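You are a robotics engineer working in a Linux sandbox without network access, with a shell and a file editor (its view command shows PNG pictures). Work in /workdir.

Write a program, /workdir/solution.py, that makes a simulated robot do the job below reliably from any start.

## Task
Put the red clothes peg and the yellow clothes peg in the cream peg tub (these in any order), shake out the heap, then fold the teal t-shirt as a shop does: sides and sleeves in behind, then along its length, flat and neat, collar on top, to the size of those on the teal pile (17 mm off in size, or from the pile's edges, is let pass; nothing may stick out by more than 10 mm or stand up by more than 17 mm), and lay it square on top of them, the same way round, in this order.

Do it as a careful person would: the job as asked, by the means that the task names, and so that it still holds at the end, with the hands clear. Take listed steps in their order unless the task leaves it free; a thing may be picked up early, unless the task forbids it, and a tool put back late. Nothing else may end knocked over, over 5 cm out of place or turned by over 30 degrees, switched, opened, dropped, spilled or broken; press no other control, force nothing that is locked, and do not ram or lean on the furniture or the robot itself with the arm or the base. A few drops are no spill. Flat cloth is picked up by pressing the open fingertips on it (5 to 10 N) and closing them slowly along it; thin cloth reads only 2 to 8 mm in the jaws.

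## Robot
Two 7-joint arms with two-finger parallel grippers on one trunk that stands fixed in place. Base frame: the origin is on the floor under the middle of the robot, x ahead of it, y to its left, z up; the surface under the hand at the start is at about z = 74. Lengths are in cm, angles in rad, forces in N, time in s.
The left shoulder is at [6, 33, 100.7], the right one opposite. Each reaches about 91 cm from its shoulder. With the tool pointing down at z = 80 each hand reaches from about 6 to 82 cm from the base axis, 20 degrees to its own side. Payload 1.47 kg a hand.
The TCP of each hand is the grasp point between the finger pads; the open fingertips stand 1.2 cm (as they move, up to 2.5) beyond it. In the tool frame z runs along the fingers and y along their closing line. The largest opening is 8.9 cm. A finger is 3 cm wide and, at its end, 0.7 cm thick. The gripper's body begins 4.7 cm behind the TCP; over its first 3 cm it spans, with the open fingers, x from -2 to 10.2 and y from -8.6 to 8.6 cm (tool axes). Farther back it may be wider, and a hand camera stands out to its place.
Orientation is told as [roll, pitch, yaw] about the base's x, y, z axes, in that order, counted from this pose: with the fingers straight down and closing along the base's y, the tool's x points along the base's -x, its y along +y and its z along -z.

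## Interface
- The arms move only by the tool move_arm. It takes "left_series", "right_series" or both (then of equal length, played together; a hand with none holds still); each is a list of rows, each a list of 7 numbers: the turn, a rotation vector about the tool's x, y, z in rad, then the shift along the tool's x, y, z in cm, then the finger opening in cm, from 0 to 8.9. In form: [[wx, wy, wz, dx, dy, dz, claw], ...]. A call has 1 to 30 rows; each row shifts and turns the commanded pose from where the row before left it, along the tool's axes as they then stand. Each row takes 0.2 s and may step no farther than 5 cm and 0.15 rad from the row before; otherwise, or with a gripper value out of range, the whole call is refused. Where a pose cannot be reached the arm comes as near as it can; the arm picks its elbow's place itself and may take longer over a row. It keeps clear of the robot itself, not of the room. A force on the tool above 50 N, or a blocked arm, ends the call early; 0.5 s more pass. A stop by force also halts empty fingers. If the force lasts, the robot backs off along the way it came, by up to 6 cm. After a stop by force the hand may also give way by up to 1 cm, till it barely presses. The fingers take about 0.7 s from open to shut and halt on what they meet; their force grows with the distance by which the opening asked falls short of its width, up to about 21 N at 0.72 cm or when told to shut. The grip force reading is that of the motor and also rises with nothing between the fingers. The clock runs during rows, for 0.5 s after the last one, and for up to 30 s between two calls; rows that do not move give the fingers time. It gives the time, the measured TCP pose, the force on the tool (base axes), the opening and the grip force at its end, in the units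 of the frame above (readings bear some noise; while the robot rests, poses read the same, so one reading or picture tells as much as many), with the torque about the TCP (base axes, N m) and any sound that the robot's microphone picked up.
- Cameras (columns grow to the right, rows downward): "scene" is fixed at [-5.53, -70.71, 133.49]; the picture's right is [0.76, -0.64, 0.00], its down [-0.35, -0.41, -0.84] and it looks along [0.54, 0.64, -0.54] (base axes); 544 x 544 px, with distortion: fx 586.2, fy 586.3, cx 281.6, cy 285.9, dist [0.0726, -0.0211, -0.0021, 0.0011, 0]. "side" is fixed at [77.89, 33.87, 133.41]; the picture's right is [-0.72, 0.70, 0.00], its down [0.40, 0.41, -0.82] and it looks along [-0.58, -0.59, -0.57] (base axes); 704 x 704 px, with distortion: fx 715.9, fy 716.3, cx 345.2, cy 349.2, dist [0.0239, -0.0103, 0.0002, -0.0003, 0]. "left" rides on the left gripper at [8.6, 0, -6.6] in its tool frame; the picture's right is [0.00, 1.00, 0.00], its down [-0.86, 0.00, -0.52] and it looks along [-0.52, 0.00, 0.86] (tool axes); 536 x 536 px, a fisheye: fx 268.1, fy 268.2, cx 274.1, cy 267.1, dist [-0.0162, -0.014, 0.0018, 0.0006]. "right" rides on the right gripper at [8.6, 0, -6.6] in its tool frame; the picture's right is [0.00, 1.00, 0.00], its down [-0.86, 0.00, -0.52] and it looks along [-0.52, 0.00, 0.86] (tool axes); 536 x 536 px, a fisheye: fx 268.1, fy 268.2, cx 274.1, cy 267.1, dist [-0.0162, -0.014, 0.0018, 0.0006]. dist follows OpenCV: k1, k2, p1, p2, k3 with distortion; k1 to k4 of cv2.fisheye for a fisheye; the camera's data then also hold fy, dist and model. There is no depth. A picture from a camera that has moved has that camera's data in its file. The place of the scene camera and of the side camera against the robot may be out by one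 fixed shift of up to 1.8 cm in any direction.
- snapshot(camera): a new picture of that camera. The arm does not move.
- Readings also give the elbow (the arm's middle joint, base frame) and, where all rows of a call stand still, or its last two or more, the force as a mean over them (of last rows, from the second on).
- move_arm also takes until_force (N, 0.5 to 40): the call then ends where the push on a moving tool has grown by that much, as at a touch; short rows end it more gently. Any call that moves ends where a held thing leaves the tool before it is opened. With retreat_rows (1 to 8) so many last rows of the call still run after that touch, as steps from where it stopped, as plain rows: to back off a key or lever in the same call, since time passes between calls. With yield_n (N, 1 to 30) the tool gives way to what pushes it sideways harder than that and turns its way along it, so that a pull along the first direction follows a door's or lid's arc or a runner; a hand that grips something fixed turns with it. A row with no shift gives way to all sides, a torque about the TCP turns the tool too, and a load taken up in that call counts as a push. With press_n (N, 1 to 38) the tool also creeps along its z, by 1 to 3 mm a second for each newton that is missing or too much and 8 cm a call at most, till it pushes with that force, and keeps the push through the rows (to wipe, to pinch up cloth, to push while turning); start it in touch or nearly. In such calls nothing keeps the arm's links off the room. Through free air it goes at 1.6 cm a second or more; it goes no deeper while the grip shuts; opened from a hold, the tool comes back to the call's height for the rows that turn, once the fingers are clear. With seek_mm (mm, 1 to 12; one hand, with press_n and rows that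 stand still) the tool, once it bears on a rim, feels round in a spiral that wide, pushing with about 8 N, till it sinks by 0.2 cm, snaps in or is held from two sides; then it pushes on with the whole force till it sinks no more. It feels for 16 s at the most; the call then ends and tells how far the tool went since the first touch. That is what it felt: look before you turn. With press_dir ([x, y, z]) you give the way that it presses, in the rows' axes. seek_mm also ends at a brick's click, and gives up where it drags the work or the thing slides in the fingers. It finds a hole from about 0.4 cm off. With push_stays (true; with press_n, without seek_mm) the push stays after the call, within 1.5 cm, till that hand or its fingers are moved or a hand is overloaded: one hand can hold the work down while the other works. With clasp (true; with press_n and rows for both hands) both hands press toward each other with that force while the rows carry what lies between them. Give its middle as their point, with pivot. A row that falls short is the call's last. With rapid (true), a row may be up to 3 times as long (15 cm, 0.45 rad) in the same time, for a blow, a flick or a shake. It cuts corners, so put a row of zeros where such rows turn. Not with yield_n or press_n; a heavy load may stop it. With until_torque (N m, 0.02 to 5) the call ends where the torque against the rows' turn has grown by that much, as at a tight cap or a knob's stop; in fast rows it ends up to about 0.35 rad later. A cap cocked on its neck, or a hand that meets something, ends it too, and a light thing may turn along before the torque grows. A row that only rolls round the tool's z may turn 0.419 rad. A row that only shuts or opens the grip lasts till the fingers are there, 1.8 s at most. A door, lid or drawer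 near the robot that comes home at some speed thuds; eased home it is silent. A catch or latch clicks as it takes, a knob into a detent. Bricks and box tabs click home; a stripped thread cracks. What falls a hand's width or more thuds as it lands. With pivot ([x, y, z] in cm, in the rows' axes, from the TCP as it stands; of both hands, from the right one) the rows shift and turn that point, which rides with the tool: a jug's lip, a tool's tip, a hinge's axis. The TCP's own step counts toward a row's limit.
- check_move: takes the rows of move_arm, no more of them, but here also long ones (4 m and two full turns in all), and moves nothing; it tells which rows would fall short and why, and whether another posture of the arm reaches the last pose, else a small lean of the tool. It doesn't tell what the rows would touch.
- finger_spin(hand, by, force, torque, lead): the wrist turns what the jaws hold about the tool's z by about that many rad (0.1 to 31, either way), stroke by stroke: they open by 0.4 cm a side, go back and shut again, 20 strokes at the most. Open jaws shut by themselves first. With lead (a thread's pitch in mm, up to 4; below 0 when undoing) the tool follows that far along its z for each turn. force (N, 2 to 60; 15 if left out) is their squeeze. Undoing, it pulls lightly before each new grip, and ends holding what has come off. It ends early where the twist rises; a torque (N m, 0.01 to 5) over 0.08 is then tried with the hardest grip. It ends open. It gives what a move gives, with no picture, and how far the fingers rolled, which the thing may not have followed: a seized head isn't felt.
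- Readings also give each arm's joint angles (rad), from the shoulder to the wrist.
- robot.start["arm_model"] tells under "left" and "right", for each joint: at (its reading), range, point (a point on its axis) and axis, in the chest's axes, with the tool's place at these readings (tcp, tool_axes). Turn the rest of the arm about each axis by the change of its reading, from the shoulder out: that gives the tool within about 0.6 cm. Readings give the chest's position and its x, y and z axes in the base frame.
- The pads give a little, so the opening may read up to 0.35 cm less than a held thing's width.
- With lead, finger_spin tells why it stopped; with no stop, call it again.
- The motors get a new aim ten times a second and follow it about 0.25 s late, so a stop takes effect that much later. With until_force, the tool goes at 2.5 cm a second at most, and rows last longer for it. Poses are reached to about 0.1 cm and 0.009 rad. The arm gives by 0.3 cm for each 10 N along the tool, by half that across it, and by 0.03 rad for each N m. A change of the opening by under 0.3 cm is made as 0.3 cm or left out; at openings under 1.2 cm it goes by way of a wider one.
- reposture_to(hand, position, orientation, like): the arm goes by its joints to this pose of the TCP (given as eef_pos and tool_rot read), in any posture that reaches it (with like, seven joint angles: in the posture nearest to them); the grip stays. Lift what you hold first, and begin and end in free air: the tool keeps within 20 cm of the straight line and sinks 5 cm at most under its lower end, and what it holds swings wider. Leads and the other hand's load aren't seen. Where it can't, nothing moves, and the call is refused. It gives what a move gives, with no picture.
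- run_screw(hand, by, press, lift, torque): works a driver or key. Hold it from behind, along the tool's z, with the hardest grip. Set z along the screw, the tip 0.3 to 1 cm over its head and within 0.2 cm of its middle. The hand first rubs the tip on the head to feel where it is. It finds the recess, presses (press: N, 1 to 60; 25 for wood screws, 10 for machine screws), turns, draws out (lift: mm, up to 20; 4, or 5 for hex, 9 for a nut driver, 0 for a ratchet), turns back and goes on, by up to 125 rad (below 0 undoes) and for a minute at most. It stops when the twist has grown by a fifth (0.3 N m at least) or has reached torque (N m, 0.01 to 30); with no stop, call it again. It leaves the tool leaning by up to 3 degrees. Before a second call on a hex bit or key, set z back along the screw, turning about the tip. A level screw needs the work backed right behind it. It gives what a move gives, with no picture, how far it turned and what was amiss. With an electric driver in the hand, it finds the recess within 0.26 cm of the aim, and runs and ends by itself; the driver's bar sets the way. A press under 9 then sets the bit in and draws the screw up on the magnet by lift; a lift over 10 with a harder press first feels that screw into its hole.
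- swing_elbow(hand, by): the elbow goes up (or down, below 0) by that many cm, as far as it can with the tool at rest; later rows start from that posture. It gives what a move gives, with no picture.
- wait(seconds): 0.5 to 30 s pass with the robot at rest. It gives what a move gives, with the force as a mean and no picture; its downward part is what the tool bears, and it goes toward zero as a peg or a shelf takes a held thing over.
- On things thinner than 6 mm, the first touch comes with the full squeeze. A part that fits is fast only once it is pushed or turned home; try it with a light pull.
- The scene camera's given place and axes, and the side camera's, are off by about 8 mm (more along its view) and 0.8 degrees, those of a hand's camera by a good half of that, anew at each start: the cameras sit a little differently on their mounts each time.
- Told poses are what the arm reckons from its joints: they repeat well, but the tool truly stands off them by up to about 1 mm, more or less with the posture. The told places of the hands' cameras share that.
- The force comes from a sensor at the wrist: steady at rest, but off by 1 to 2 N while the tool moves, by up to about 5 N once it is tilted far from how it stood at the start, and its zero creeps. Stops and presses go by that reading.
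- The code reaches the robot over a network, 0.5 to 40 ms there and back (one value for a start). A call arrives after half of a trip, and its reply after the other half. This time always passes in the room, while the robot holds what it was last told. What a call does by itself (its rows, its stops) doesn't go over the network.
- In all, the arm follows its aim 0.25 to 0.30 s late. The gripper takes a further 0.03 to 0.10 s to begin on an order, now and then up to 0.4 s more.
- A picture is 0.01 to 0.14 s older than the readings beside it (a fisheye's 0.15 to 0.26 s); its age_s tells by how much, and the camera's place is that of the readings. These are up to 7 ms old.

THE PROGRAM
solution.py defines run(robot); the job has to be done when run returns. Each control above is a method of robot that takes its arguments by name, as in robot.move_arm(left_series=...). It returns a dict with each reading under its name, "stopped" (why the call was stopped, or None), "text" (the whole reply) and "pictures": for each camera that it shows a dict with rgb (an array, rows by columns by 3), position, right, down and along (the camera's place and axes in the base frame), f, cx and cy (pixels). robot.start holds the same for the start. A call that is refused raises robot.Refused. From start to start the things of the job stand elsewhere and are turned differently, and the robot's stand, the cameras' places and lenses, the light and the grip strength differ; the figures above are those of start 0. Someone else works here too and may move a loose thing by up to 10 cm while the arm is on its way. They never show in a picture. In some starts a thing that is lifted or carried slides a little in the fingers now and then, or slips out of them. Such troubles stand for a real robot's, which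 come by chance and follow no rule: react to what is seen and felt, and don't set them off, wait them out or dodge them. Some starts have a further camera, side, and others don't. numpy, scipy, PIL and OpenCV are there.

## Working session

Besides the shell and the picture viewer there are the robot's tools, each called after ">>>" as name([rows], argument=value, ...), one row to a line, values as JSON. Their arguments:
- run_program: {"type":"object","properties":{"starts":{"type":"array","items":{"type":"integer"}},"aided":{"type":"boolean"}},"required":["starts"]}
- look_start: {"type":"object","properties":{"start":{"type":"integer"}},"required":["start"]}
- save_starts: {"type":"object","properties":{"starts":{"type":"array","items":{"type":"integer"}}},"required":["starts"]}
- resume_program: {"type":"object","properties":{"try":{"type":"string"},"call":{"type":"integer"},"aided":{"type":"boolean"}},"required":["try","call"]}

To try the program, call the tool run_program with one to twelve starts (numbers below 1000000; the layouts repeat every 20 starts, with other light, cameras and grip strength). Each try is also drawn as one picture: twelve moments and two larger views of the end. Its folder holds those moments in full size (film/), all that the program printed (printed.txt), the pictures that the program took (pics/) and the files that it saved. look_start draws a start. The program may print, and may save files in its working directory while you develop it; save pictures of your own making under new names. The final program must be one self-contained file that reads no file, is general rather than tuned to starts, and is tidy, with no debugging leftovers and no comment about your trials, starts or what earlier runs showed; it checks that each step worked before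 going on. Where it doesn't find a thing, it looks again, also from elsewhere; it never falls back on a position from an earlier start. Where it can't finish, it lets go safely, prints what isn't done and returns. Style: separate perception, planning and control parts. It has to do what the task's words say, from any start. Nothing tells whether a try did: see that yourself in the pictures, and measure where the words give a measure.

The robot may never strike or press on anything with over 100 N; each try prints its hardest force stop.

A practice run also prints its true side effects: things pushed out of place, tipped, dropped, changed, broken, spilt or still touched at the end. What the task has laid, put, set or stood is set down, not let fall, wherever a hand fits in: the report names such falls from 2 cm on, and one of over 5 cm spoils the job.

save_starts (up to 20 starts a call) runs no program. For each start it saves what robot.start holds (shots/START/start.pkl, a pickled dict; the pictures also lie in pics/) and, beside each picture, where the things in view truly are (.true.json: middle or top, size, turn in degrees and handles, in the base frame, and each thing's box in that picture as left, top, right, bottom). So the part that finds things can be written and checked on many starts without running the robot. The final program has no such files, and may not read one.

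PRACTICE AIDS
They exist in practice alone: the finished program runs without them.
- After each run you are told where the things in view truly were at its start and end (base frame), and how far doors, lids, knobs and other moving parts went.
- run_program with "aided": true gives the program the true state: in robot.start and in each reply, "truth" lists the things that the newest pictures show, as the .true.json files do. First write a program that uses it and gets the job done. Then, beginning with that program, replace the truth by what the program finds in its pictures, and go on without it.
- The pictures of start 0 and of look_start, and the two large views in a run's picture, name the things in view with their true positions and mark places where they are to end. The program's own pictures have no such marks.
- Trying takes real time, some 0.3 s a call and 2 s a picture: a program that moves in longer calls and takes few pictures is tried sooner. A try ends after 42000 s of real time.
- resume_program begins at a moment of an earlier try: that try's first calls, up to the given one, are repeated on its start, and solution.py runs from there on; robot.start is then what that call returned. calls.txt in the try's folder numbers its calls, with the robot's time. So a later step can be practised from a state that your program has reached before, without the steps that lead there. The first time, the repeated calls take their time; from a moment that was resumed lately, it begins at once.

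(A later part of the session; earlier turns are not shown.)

View /workdir/pics/u.png

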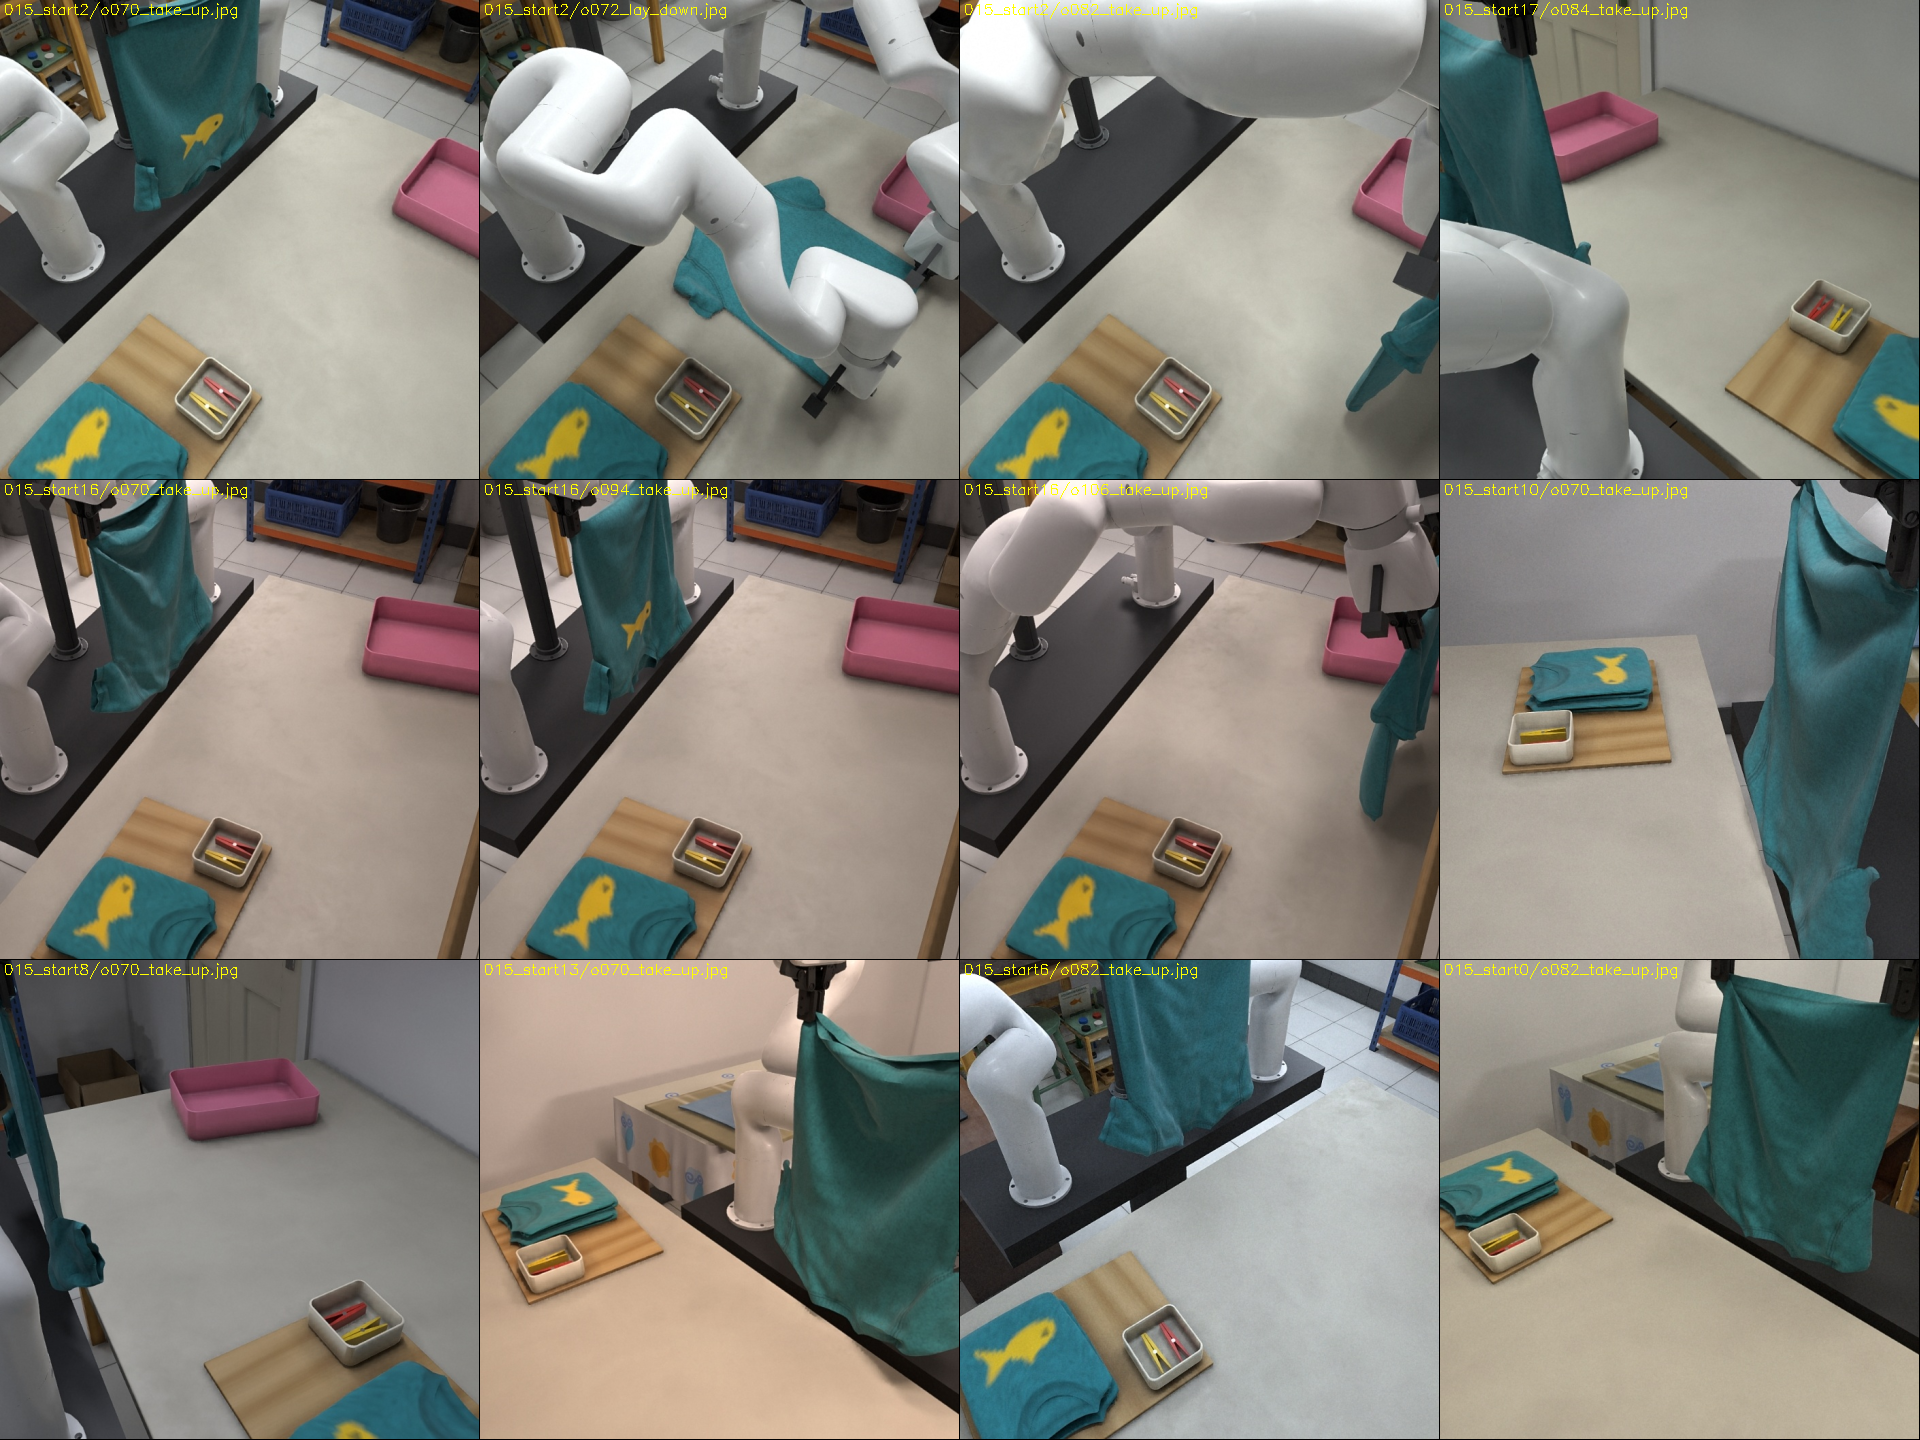

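View /workdir/pics/t.png

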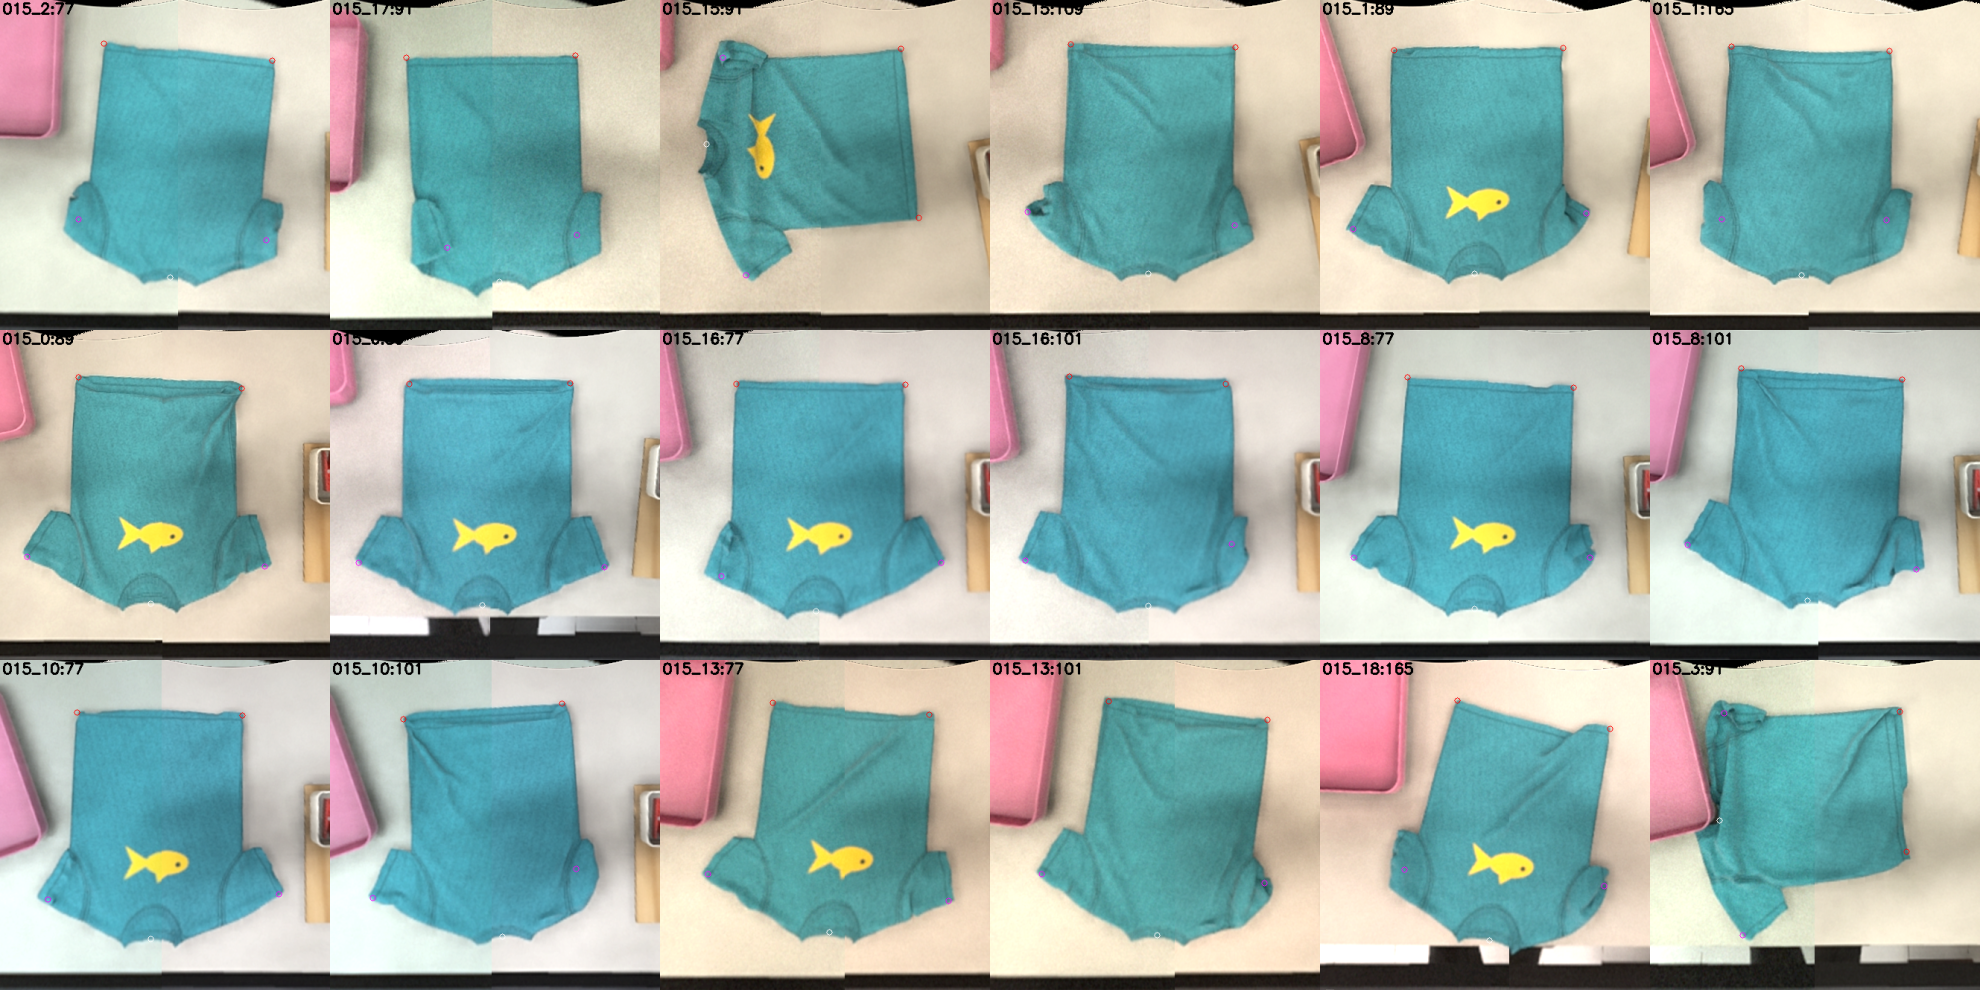

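```bash
cd /workdir && ls && wc -l src/*.py && cat mk.sh && cat src/p0_head.py src/p1_camera.py
```

```text
dev
mk.sh
mont.py
pics
runs
sheet.py
shots
sidev.py
solution.py
src
start0
tr.py
tv.py
   80 src/p0_head.py
  210 src/p1_camera.py
  105 src/p2_things.py
   74 src/p3_shirt.py
  153 src/p4_paths.py
  221 src/p5_plans.py
  107 src/p6_control.py
  277 src/p7_job.py
 1227 total
#!/bin/bash
# ./mk.sh            -> clean program;  ./mk.sh dev/x.py -> with dev wrapper and extras
if [ $# -eq 0 ]; then cat src/p*.py > solution.py; else cat src/p*.py dev/wrap.py "$@" > solution.py; fi
python -c "import ast;ast.parse(open('solution.py').read())"; wc -l solution.py
"""Pegs into their tub; the t-shirt shaken out, folded and laid on the pile.

Lengths are in cm and angles in rad, in the robot's base frame. The file has
four parts: perception, planning, control, and the job that ties them together.
"""
import itertools
from collections import namedtuple
from contextlib import suppress

import cv2
import numpy as np
from scipy.optimize import least_squares, minimize
from scipy.spatial.transform import Rotation

PI = np.pi
LEFT, RIGHT = "left", "right"
HANDS = (LEFT, RIGHT)
SIDE = {LEFT: 1.0, RIGHT: -1.0}
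AHEAD = np.array([1.0, 0.0])

TABLE = 74.0
BOARD_TOP = TABLE + 0.8
BOARD_HALF = np.array([13.0, 17.0])
BOARD_CORNERS = BOARD_HALF * [(1, -1), (1, 1), (-1, 1), (-1, -1)]
BASIN_HEIGHT = 7.0
TUB_SIDE, TUB_HEIGHT, TUB_FLOOR = 9.5, 4.0, 0.4
PEG_LENGTH, PEG_HEIGHT = 7.2, 1.6
PILE_TOP = BOARD_TOP + 4.2


class Unfinished(Exception):
    """A step of the job that could not be done."""


class Mishap(Exception):
    """Something went wrong that another attempt may put right."""


def unit(vector):
    vector = np.asarray(vector, float)
    return vector / (np.linalg.norm(vector) + 1e-12)


def heading(vector):
    return float(np.arctan2(vector[1], vector[0]))


def towards(angle):
    return np.array([np.cos(angle), np.sin(angle)])


def left_of(vector):
    return np.array([-vector[1], vector[0]])


def wrapped(angle, period=2 * PI):
    return (angle + period / 2) % period - period / 2


def distance(a, b):
    return float(np.linalg.norm(np.subtract(a, b)))


class Place(namedtuple("Place", "origin angle")):
    """A frame on the table: its first axis points along `angle`."""

    @property
    def along(self):
        return towards(self.angle)

    @property
    def across(self):
        return left_of(self.along)

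    def world(self, points):
        return self.origin + np.asarray(points, float) @ np.array([self.along, self.across])

    def local(self, points):
        return (np.asarray(points, float) - self.origin) @ np.array([self.along, self.across]).T


# ---------------------------------------------------------------------------
# Perception: cameras
# ---------------------------------------------------------------------------

class Picture:
    """A hand camera's picture. `mount` is the camera's error on its mount: a turn and a shift in its own axes."""

    def __init__(self, data, mount=np.zeros(6), opening=8.9):
        self.data = data
        self.finger_at = 0.04 + 0.043 * opening
        self.rgb = data["rgb"]
        told = np.array([data["right"], data["down"], data["along"]], float).T
        self.axes = told @ Rotation.from_rotvec(mount[:3]).as_matrix()
        self.position = np.asarray(data["position"], float) + told @ mount[3:]
        self.focal = np.array([data["f"], data["fy"]])
        self.centre = np.array([data["cx"], data["cy"]])

    def _bent(self, angle):
        k, square = self.data["dist"], angle * angle
        return angle * (1 + square * (k[0] + square * (k[1] + square * (k[2] + square * k[3]))))

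    def pixels(self, points):
        seen = (np.asarray(points, float) - self.position) @ self.axes
        radius = np.hypot(seen[..., 0], seen[..., 1]) + 1e-9
        angle = np.arctan2(radius, seen[..., 2])
        pixels = seen[..., :2] * (self._bent(angle) / radius)[..., None] * self.focal + self.centre
        return np.where((angle < 1.2)[..., None], pixels, -1e4)

    def bearings(self, pixels):
        """Unit rays in the camera's own axes."""
        flat = (np.asarray(pixels, float) - self.centre) / self.focal
        bent = np.linalg.norm(flat, axis=-1) + 1e-9
        angle = bent.copy()
        for _ in range(5):
            angle += bent - self._bent(angle)
        return np.concatenate([flat * (np.sin(angle) / bent)[..., None], np.cos(angle)[..., None]], -1)

    def usable(self):
        """Pixels inside the fisheye's circle that do not show the gripper."""
        rows, columns = np.indices(self.rgb.shape[:2])
        x, y = (columns - self.centre[0]) / self.focal[0], (rows - self.centre[1]) / self.focal[1]
        gripper = (y > 0.62) | ((y > 0.16) & (np.abs(np.abs(x) - self.finger_at - 0.5 * (y - 0.16)) < 0.09 + 0.6 * (y - 0.16)))
        return ((np.hypot(x, y) < 1.06) & ~gripper).astype(np.uint8)


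def matched_bearings(pictures):
    """Features that two pictures share, as (first picture, second picture, rays in the first, rays in the second)."""
    sift = cv2.SIFT_create(nfeatures=3000, contrastThreshold=0.006, enable_precise_upscale=True)
    rays, looks = [], []
    for picture in pictures:
        points, look = sift.detectAndCompute(cv2.cvtColor(picture.rgb, cv2.COLOR_RGB2GRAY), picture.usable())
        rays.append(picture.bearings([point.pt for point in points]))
        looks.append(np.sqrt(look / (look.sum(1, keepdims=True) + 1e-6)))
    pairs = []
    for i, j in itertools.combinations(range(len(pictures)), 2):
        a, b = rays[i] @ pictures[i].axes.T, rays[j] @ pictures[j].axes.T
        base = unit(pictures[j].position - pictures[i].position)
        normals = np.cross(base, a)
        normals /= np.linalg.norm(normals, axis=1, keepdims=True)
        can_meet = (np.abs(normals @ b.T) < 0.06) & ((a @ base)[:, None] > b @ base - 0.05) & (a @ b.T > 0.7)
        unlike = np.where(can_meet, np.sqrt(np.maximum(2 - 2 * looks[i] @ looks[j].T, 0)), 2)
        own = np.arange(len(a))
        best, second = np.argsort(unlike, 1)[:, :2].T
        good = (unlike[own, best] < np.minimum(0.8 * unlike[own, second], 0.42)) & (unlike.argmin(0)[best] == own)
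        pairs.append((i, j, rays[i][good], rays[j][best[good]]))
    return pairs


def calibrate_mount(shots):
    """The mount error that makes the features matched between one camera's pictures meet in space."""
    pairs = matched_bearings([Picture(shot) for shot in shots])

    def misses(mount):
        mounted = [Picture(shot, mount) for shot in shots]
        out = []
        for i, j, first, second in pairs:
            a, b = first @ mounted[i].axes.T, second @ mounted[j].axes.T
            base = unit(mounted[j].position - mounted[i].position)
            spread = np.hypot(np.linalg.norm(np.cross(base, a), axis=1), np.linalg.norm(np.cross(base, b), axis=1))
            out.append(np.cross(a, b) @ base / (spread + 1e-6))
        return np.concatenate(out)

    expected = np.array([0.01, 0.01, 0.01, 0.5, 0.5, 0.5])
    mount = np.zeros(6)
    for noise in (0.015, 0.005, 0.002):
        fit = least_squares(lambda m: np.r_[misses(m) / noise, 0.5 * m / expected], mount, loss="cauchy", x_scale=expected)
        mount = fit.x
    return mount


class TopView:
    """A picture redrawn as seen from straight above, for things at height z, with the table's colour made grey."""

    def __init__(self, picture, z, x_range, y_range, cell=0.15):
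        self.cell = cell
        self.corner = np.array([x_range[0], y_range[0]], float)
        x, y = np.meshgrid(np.arange(*x_range, cell), np.arange(*y_range, cell), indexing="ij")
        self.points = np.stack([x, y], -1)
        pixels = picture.pixels(np.stack([x, y, np.full_like(x, z)], -1)).astype(np.float32)
        self.seen = cv2.remap(picture.usable(), pixels, None, cv2.INTER_NEAREST) > 0
        rgb = cv2.remap(picture.rgb, pixels, None, cv2.INTER_LINEAR).astype(np.float32)
        self.rgb = cv2.GaussianBlur(rgb / table_colour(picture), (0, 0), 0.12 / cell)

    def cells(self, points):
        return (np.asarray(points, float) - self.corner) / self.cell

    def sample(self, field, points):
        cells = self.cells(points).astype(np.float32).reshape(-1, 1, 2)[..., ::-1]
        values = cv2.remap(field, np.ascontiguousarray(cells), None, cv2.INTER_LINEAR, borderMode=cv2.BORDER_REPLICATE)
        return values.reshape(np.shape(points)[:-1])

    def patches(self, mask, least_area):
        """Connected parts of a mask, largest first."""
        count, labels, stats, _ = cv2.connectedComponentsWithStats(mask.astype(np.uint8))
        areas = stats[:, cv2.CC_STAT_AREA] * self.cell ** 2
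        return [labels == k for k in sorted(range(1, count), key=lambda k: -areas[k]) if areas[k] >= least_area]

    def outline(self, mask):
        contours, _ = cv2.findContours(mask.astype(np.uint8), cv2.RETR_EXTERNAL, cv2.CHAIN_APPROX_NONE)
        return self.corner + max(contours, key=len)[:, 0, ::-1] * self.cell

    def depth(self, mask):
        """Distance to the mask's edge: positive inside, negative outside."""
        inside = cv2.distanceTransform(mask.astype(np.uint8), cv2.DIST_L2, 5)
        outside = cv2.distanceTransform((~mask).astype(np.uint8), cv2.DIST_L2, 5)
        return np.where(mask, inside - 0.5, 0.5 - outside).astype(np.float32) * self.cell

    def grown(self, mask, by):
        size = 2 * int(round(abs(by) / self.cell)) + 1
        disc = cv2.getStructuringElement(cv2.MORPH_ELLIPSE, (size, size))
        return (cv2.dilate if by > 0 else cv2.erode)(mask.astype(np.uint8), disc) > 0

    def area(self, mask):
        return float(mask.sum()) * self.cell ** 2

    def coloured(self, colour, paler=0.0):
        """Where the view has a colour; `paler` lets weaker shades of yellow and red pass."""
        red, green, blue = np.moveaxis(self.rgb, -1, 0)
        cool = (green + blue) / 2
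        if colour == "teal":
            return (red < 0.66 * cool) & (cool - red > 0.06) & self.seen
        masks = {
            "yellow": lambda: (blue < (0.6 + paler) * green) & (green > 0.7 * red),
            "red": lambda: (green < (0.57 + 0.7 * paler) * red) & (blue < 0.68 * red) & (blue > 0.8 * green),
            "pink": lambda: (green < 0.72 * red) & (blue > 1.08 * green),
            "wood": lambda: (blue < 0.74 * red) & (green > 0.62 * red) & (green < red),
        }
        return masks[colour]() & (red > 0.25) & self.seen


def table_colour(picture):
    x, y = np.meshgrid(np.arange(26, 80, 1.0), np.arange(-70, 30, 1.0))
    pixels = picture.pixels(np.stack([x, y, np.full_like(x, TABLE)], -1)).astype(np.float32)
    seen = cv2.remap(picture.usable(), pixels, None, cv2.INTER_NEAREST) > 0
    colours = cv2.remap(picture.rgb, pixels, None, cv2.INTER_LINEAR)[seen].astype(np.float32) + 1
    plain = colours[colours.min(1) > 0.62 * colours.max(1)]
    return np.median(plain if len(plain) > 20 else colours, axis=0)


class Edge:
    """A line with the thing on its left, to be matched with a field that is +1 on the thing and -1 beside it."""

    def __init__(self, *lines, margin=0.8):
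        points, inward = [], []
        for a, b in (pair for line in lines for pair in zip(line, line[1:])):
            count = int(np.ceil(distance(a, b) / 0.8))
            points += [np.add(a, np.subtract(b, a) * (k + 0.5) / count) for k in range(count)]
            inward += [left_of(unit(np.subtract(b, a)))] * count
        self.points = np.array(points)
        self.probes = np.array([self.points + margin * np.array(inward), self.points - margin * np.array(inward)])

    def match(self, view, field, place):
        inside, outside = view.sample(field, place.world(self.probes))
        return float(np.mean(inside - outside) / 2)

    def settle(self, view, field, place):
        """The best matching frame near `place`."""
        middle = self.points.mean(0)

        def shifted(frame):
            return Place(frame.world(-middle), frame.angle)

        start = Place(place.world(middle), place.angle)
        return shifted(refined(start, lambda frame: -self.match(view, field, shifted(frame)), 0.4, 0.04))

    def search(self, view, field, angles):
        """The best matching frame anywhere in the view."""
        stride = int(round(0.45 / view.cell))
        coarse, middle = np.ascontiguousarray(field[::stride, ::stride]), self.points.mean(0)
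        found = []
        for angle in angles:
            cells = np.round(Place(np.zeros(2), angle).world(self.probes - middle) / (stride * view.cell)).astype(int)
            radius = np.abs(cells).max()
            kernel = np.zeros((2 * radius + 1,) * 2, np.float32)
            for side, weight in zip(cells + radius, (1, -1)):
                np.add.at(kernel, tuple(side.T), weight)
            score = cv2.filter2D(coarse, -1, kernel, borderType=cv2.BORDER_REPLICATE)
            at = view.points[::stride, ::stride][np.unravel_index(score.argmax(), score.shape)]
            found.append((score.max(), Place(Place(at, angle).world(-middle), angle)))
        return self.settle(view, field, max(found, key=lambda item: item[0])[1])


def refined(place, cost, shift, turn):
    """The frame near `place` with the least cost."""
    start = np.array([*place.origin, place.angle])
    simplex = start + np.vstack([np.zeros(3), np.diag([shift, shift, turn])])
    options = dict(initial_simplex=simplex, xatol=4e-3, fatol=1e-4)
    best = minimize(lambda q: cost(Place(q[:2], q[2])), start, method="Nelder-Mead", options=options).x
    return Place(best[:2], best[2])
```

```bash
cd /workdir && cat src/p2_things.py
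```

```text
# ---------------------------------------------------------------------------
# Perception: pegs, tub, board and pile
# ---------------------------------------------------------------------------

WORK_X, WORK_Y = (20, 80), (-82, 10)
Pile = namedtuple("Pile", "place length width")


def box_around(points):
    """Smallest rectangle round the points: its frame (first axis along the long side), length and width."""
    corners = cv2.boxPoints(cv2.minAreaRect(points.astype(np.float32))).astype(float)
    short, long = sorted((corners[1] - corners[0], corners[2] - corners[1]), key=np.linalg.norm)
    return Place(corners.mean(0), heading(long)), np.linalg.norm(long), np.linalg.norm(short)


def cloth_patches(view, least_area=40):
    """Teal patches with the print on them filled in."""
    teal = view.coloured("teal")
    yellow = view.coloured("yellow", 0.1)
    cloth = teal | (yellow & view.grown(view.grown(teal, 2.2), -2.2))
    patches = []
    for patch in view.patches(view.grown(view.grown(cloth, 0.3), -0.3), least_area):
        for hole in view.patches(~patch, 0)[1:]:
            if view.area(hole) < 3 or yellow[hole].mean() > 0.3:
                patch = patch | hole
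        patches.append(patch)
    return patches


def find_peg(picture, colour, floor=BOARD_TOP):
    """The peg's frame, first axis along it; None if it is not in view."""
    view = TopView(picture, floor + 0.6 * PEG_HEIGHT, WORK_X, WORK_Y, 0.1)
    mask = view.coloured(colour)
    for patch in cloth_patches(view):
        mask &= ~patch
    for patch in view.patches(view.grown(view.grown(mask, 0.6), -0.6), 3.0):
        points = view.points[patch]
        _, length, width = box_around(points)
        if abs(length - PEG_LENGTH) < 1.8 and width < 3.6:
            frame = Place(points.mean(0), heading(np.linalg.svd(points - points.mean(0), full_matrices=False)[2][0]))
            along = frame.local(points)[:, 0]
            return Place(frame.world([(along.min() + along.max()) / 2, 0]), frame.angle)
    return None


def find_tub(picture):
    """The tub's frame, from the bright line of its square rim; None if it is not in view."""
    view = TopView(picture, BOARD_TOP + TUB_HEIGHT, WORK_X, WORK_Y)
    pale = view.rgb.min(-1)
    ridge = cv2.morphologyEx(pale, cv2.MORPH_TOPHAT, cv2.getStructuringElement(cv2.MORPH_ELLIPSE, (9, 9)))
    ridge = cv2.GaussianBlur(np.minimum(ridge, 0.15) * (pale > 0.6) * view.seen, (0, 0), 1.0)
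    half, steps = TUB_SIDE / 2 - 0.15, np.linspace(-3.4, 3.4, 18)
    sides = np.array([Place(np.zeros(2), k * PI / 2).world([(half, s) for s in steps]) for k in range(4)])

    def support(place):
        return np.sqrt(view.sample(ridge, place.world(sides)).mean(1)).mean()

    guesses = []
    for angle in np.arange(0, PI / 2, 0.07):
        score = 0
        for side in Place(np.zeros(2), angle).world(sides):
            kernel = np.zeros((91, 91), np.float32)
            kernel[tuple(np.round(side / view.cell + 45).astype(int).T)] = 1 / len(side)
            score = score + np.sqrt(np.maximum(cv2.filter2D(ridge, -1, kernel), 0))
        guesses.append(Place(view.points[np.unravel_index(score.argmax(), score.shape)], angle))
    place = refined(max(guesses, key=support), lambda place: -support(place), 0.3, 0.04)
    return place if support(place) > 0.17 else None


def peg_in_tub(picture, tub, colour):
    view = TopView(picture, BOARD_TOP + TUB_FLOOR + 0.6 * PEG_HEIGHT, WORK_X, WORK_Y)
    inside = np.abs(tub.local(view.points)).max(-1) < TUB_SIDE / 2 - 0.8
    return view.area(view.coloured(colour, 0.1) & inside) > 1.0


def find_board(picture):
    """The board's frame, first axis along its short side and away from the robot; None if it is not in view."""
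    view = TopView(picture, BOARD_TOP, WORK_X, WORK_Y)
    wood = view.grown(view.grown(view.coloured("wood"), -0.3), 0.3)
    bare = (view.rgb.min(-1) > 0.86 * view.rgb.max(-1)) & view.seen
    field = cv2.GaussianBlur(wood.astype(np.float32) - bare, (0, 0), 2)
    rim = Edge([BOARD_CORNERS[k % 4] for k in range(5)], margin=0.5)
    place = rim.search(view, field, np.arange(-PI / 2, PI / 2, 0.04))
    return place if rim.match(view, field, place) > 0.3 else None


def find_pile(picture, board):
    """The pile on the board, its frame pointing to the collar (the print is nearer the other end); None if not seen."""
    view = TopView(picture, PILE_TOP - 1.2, WORK_X, (-85, 40))
    for patch in cloth_patches(view, 250):
        place, length, width = box_around(view.points[patch])
        if distance(place.origin, board.origin) < 16 and length < 30:
            on_print = view.points[patch & view.coloured("yellow")]
            if len(on_print) and place.local(on_print.mean(0))[0] > 0:
                place = Place(place.origin, wrapped(place.angle + PI))
            return Pile(place, length, width)
    return None


def find_basin(picture):
    """Points along the rim of the pink washing tub; none if it is not in view."""
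    view = TopView(picture, TABLE + BASIN_HEIGHT, (20, 90), (-10, 60), 0.3)
    patches = view.patches(view.coloured("pink"), 30)
    return view.outline(patches[0]) if patches else np.empty((0, 2))
```

```bash
cd /workdir && cat src/p3_shirt.py src/p4_paths.py
```

```text
# ---------------------------------------------------------------------------
# Perception: the shirt
# ---------------------------------------------------------------------------

# The flat shirt's outline in its own frame, which starts at the hem's middle and points to the collar.
HALF_WIDTH, SHIRT_LENGTH = 15.9, 43.5
OUTLINE_PLAY = 1.5
HEM = Edge([(16, HALF_WIDTH), (0, HALF_WIDTH), (0, -HALF_WIDTH), (16, -HALF_WIDTH)], margin=OUTLINE_PLAY)
TOP = Edge([(40.3, -12.5), (43.5, -5.3), (42.3, -2.7), (42, 0), (42.3, 2.7), (43.5, 5.3), (40.3, 12.5)],
           [(21, HALF_WIDTH), (11, HALF_WIDTH)], [(11, -HALF_WIDTH), (21, -HALF_WIDTH)], margin=OUTLINE_PLAY)
Lying = namedtuple("Lying", "place hem_free top_free face_up")


class Silhouette:
    """The loose shirt's outline on the table, as far as several pictures agree on it."""

    def __init__(self, pictures, board):
        views = [TopView(picture, TABLE + 0.4, (12, 84), (-42, 42)) for picture in pictures]
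        self.view = view = views[0]
        yellow = [each.coloured("yellow") for each in views]
        cloth = [each.coloured("teal") | each.coloured("yellow", 0.1) for each in views]
        agreed = np.any(cloth, 0) & np.all([mask | ~each.seen for mask, each in zip(cloth, views)], 0)
        on_board = board.local(view.points)
        off_board = (np.abs(on_board) > BOARD_HALF + 0.5).any(-1) & (on_board[..., 1] > 0)
        patches = view.patches(view.grown(view.grown(agreed & off_board, 0.45), -0.45), 40)
        if not patches:
            raise Mishap("the shirt is not in view")
        mask = ~view.patches(~patches[0], 0)[0]
        self.outline = view.outline(mask)
        self.points = view.points[mask]
        self.printed = view.points[mask & np.any(yellow, 0)]
        self.field = np.clip(view.depth(mask) / OUTLINE_PLAY, -1, 1)

    def fit(self, edge, least, near=None):
        """The shirt's frame by one of its edges, sought anywhere or near a given frame; None if that edge does not show."""
        if near is None:
            place = edge.search(self.view, self.field, np.arange(-PI, PI, 0.07))
        else:
            place = edge.settle(self.view, self.field, near)
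        return place if edge.match(self.view, self.field, place) > least else None

    def lying(self):
        """How the shirt lies; None while it is too crumpled to tell."""
        by_hem = self.fit(HEM, 0.76)
        by_top = self.fit(TOP, 0.8, by_hem)
        if by_hem and by_top and distance(by_hem.origin, by_top.origin) < 2.5:
            place = Place(by_hem.origin, heading(by_top.world([SHIRT_LENGTH, 0]) - by_hem.origin))
            return Lying(place, True, True, self.shows_print(place))
        if by_hem:
            return Lying(by_hem, True, False, self.shows_print(by_hem))
        if by_top:
            return Lying(by_top, False, True, self.shows_print(by_top))
        return None

    def shows_print(self, shirt):
        """Whether the chest print lies on top where the shirt's frame expects it."""
        along, across = shirt.local(self.printed).T
        return np.sum((along > 18) & (along < 36) & (np.abs(across) < 11)) * self.view.cell ** 2 > 14

    def extent(self, frame, axis, low, high):
        """Least and greatest reach along one axis of a frame, typical of the band from `low` to `high` on the other."""
        local = frame.local(self.points)
        bands = [local[np.abs(local[:, 1 - axis] - at) < 0.3, axis] for at in np.linspace(low, high, 7)]
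        reaches = [(band.min(), band.max()) for band in bands if len(band)]
        if len(reaches) < 4:
            raise Mishap("the shirt does not lie where it should")
        return np.median(reaches, axis=0)

    def outward(self, tip):
        """The way in which a corner of the outline points."""
        near = self.points[np.linalg.norm(self.points - tip, axis=1) < 4.5]
        return unit(tip - near.mean(0))


# ---------------------------------------------------------------------------
# Planning: poses and paths
# ---------------------------------------------------------------------------

ROW_TIME = 0.2
FINGER_LENGTH, WRIST_TO_TIPS = 2.45, 27.1
WIDE, WIDE_SHORTER = 8.9, 1.25
CAMERA_ON_TOOL = np.array([8.6, 0.0, -6.6])
POINTING_DOWN = np.diag([-1.0, 1.0, -1.0])
SHOULDER = {LEFT: np.array([6.0, 33.0, 100.7]), RIGHT: np.array([6.0, -33.0, 100.7])}
UPRIGHT = np.zeros(2)


class Pose(namedtuple("Pose", "x y z yaw lean_x lean_y opening")):
    """A hand: the place of its fingertips, its turn about the vertical, the way and angle that its fingers lean."""

    @staticmethod
    def of(at, z, yaw, lean=UPRIGHT, opening=0.0):
        return Pose(*at, z, yaw, *lean, opening)

    @staticmethod
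    def of_tool(tcp, axes, near_yaw, opening):
        lean = unit(axes[:2, 2]) * np.arccos(np.clip(-axes[2, 2], -1, 1))
        turn = Rotation.from_rotvec([-lean[1], lean[0], 0]).as_matrix() @ axes @ POINTING_DOWN
        tips = tcp + FINGER_LENGTH * axes[:, 2]
        return Pose.of(tips[:2], tips[2], near_yaw + wrapped(heading(turn[:, 0]) - near_yaw), lean, opening)

    @staticmethod
    def of_camera(camera, yaw, lean=UPRIGHT):
        axes = Pose.of((0, 0), 0, yaw, lean).axes
        return Pose.of_tool(camera - axes @ CAMERA_ON_TOOL, axes, yaw, WIDE)

    @property
    def at(self):
        return np.array([self.x, self.y])

    @property
    def lean(self):
        return np.array([self.lean_x, self.lean_y])

    @property
    def axes(self):
        turn = Rotation.from_rotvec([self.lean_y, -self.lean_x, 0]) * Rotation.from_rotvec([0, 0, self.yaw])
        return turn.as_matrix() @ POINTING_DOWN

    @property
    def tcp(self):
        return np.array(self[:3]) - FINGER_LENGTH * self.axes[:, 2]

    def but(self, at=None, lean=None, **changes):
        if at is not None:
            changes.update(x=at[0], y=at[1])
        if lean is not None:
            changes.update(lean_x=lean[0], lean_y=lean[1])
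        return self._replace(**changes)

    def moved(self, by=(0, 0), up=0.0):
        return self.but(at=self.at + by, z=self.z + up)

    def by_finger(self, side):
        """The pose that has its finger on that side where this one has the middle between the fingers."""
        closing = self.axes[:, 1]
        shift = -closing * np.sign(closing[:2] @ side) * self.opening / 2
        return self.moved(shift[:2], shift[2])


def azimuth(hand, at):
    return heading(np.subtract(at[:2], SHOULDER[hand][:2]))


def yaw_for(hand, at, camera):
    """The yaw within the wrist's range that puts the hand's camera on the given side."""
    return azimuth(hand, at) + (heading(camera) + PI - azimuth(hand, at)) % (2 * PI)


def yaw_margin(hand, at, yaw):
    return PI - 0.1 - abs(yaw - azimuth(hand, at) - PI)


def within_reach(hand, pose):
    """The pose, leaning just enough more for the wrist to be neither too far from the shoulder nor too near."""
    away = towards(azimuth(hand, pose.at))
    for extra in sorted(0.05 * np.arange(-14, 21), key=abs):
        leaning = pose.but(lean=pose.lean + extra * away)
        fingers = leaning.axes[:, 2]
        wrist = np.array(pose[:3]) - WRIST_TO_TIPS * fingers - SHOULDER[hand]
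        stretch = np.hypot(wrist @ fingers, np.linalg.norm(np.cross(wrist, fingers)) - 7.6)
        if stretch <= 63.5 and np.linalg.norm(wrist) >= 22.5:
            return leaning
    return pose


def eased(routes, speed):
    """Evenly timed poses along the hands' routes, in step with each other, with a soft start and stop."""
    routes = {hand: np.array(route) for hand, route in routes.items()}
    legs = np.array([np.diff(route, axis=0) for route in routes.values()])
    shifts = np.linalg.norm(legs[..., :3], axis=-1) / (speed * ROW_TIME)
    turns = (np.abs(legs[..., 3]) + np.linalg.norm(legs[..., 4:6], axis=-1)) / 0.21
    marks = np.r_[0, np.cumsum(np.maximum(shifts, turns).max(0) + 1e-6)]
    times = np.linspace(0, 1, max(3, int(np.ceil(marks[-1]))) + 1)[1:]
    done = marks[-1] * (times - 0.85 * np.sin(2 * PI * times) / (2 * PI))
    return {hand: [Pose(*row) for row in np.transpose([np.interp(done, marks, column) for column in route.T])]
            for hand, route in routes.items()}


def straight(start, end, rows):
    return [Pose(*row) for row in np.linspace(start, end, rows + 1)[1:]]


def in_short_steps(paths, most_shift, most_turn):
    """The hands' paths with poses put in wherever a step is too long for one row."""
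    steps = np.array([np.diff(path, axis=0) for path in paths.values()])
    turns = np.abs(steps[..., 3]) + np.linalg.norm(steps[..., 4:6], axis=-1)
    shifts = np.linalg.norm(steps[..., :3], axis=-1) + FINGER_LENGTH * turns
    parts = np.maximum(shifts / most_shift, turns / most_turn).max(0).astype(int) + 1
    return {hand: [pose for a, b, rows in zip(path, path[1:], parts) for pose in straight(a, b, rows)]
            for hand, path in paths.items()}


def rows_along(poses):
    """The rows of move_arm that lead from the first pose through the others."""
    return [[*map(float, Rotation.from_matrix(a.axes.T @ b.axes).as_rotvec()), *map(float, a.axes.T @ (b.tcp - a.tcp)),
             float(np.clip(b.opening, 0, WIDE))] for a, b in zip(poses, poses[1:])]


def closing_path(start, sweep):
    """Shuts the fingers slowly; with a sweep, the hand follows so that the finger on that side stays put."""
    openings = [start.opening] * 2 + list(np.linspace(start.opening, 1.4, 4)[1:]) + [0.0] * 2
    creep = 0.01 * towards(start.yaw)
    return [start.but(opening=opening).moved(sweep * (start.opening - max(opening, 0.4)) / 2 + creep * row)
            for row, opening in enumerate(openings)]


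def fold_path(hand, start, fold, rows):
    """An arch from the pinch to where it lands, the wrist going ahead of the fingers."""
    way, radius = unit(fold.landing - start.at), distance(fold.landing, start.at) / 2
    arch = [start.but(at=start.at + way * radius * (1 - np.cos(PI * t)), lean=-way * fold.lean * min(3 * t, 1),
                      z=start.z + (TABLE + fold.height - start.z) * t + 0.9 * radius * np.sin(PI * t))
            for t in np.r_[np.linspace(0, 1, rows + 1)[1:-1], 0.985, 1]]
    return [within_reach(hand, pose) for pose in arch]


def stroke_path(hand, start, way, height, length, opening=2.5):
    """Lets go of an edge and draws the rear finger over it, which smooths out the crimp of the pinch."""
    rise = opening * np.sin(np.linalg.norm(start.lean))
    z = TABLE + height
    steps = [(0, start.z + rise, 1), (0.02, start.z + rise, 1), (0.3 * length, z + 0.8 * rise, 0.8),
             (0.65 * length, z + 0.6 * rise, 0.6), (length, z + 0.4 * rise, 0.4), (length + 1, z + 4, 0.2), (length + 1, z + 8, 0)]
    path = [start.but(z=start.z + rise / 2, opening=opening / 2 + 0.1)]
    path += [start.but(at=start.at + way * s, z=level, lean=start.lean * share, opening=opening) for s, level, share in steps]
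    return [within_reach(hand, pose).by_finger(-way) for pose in path]
```

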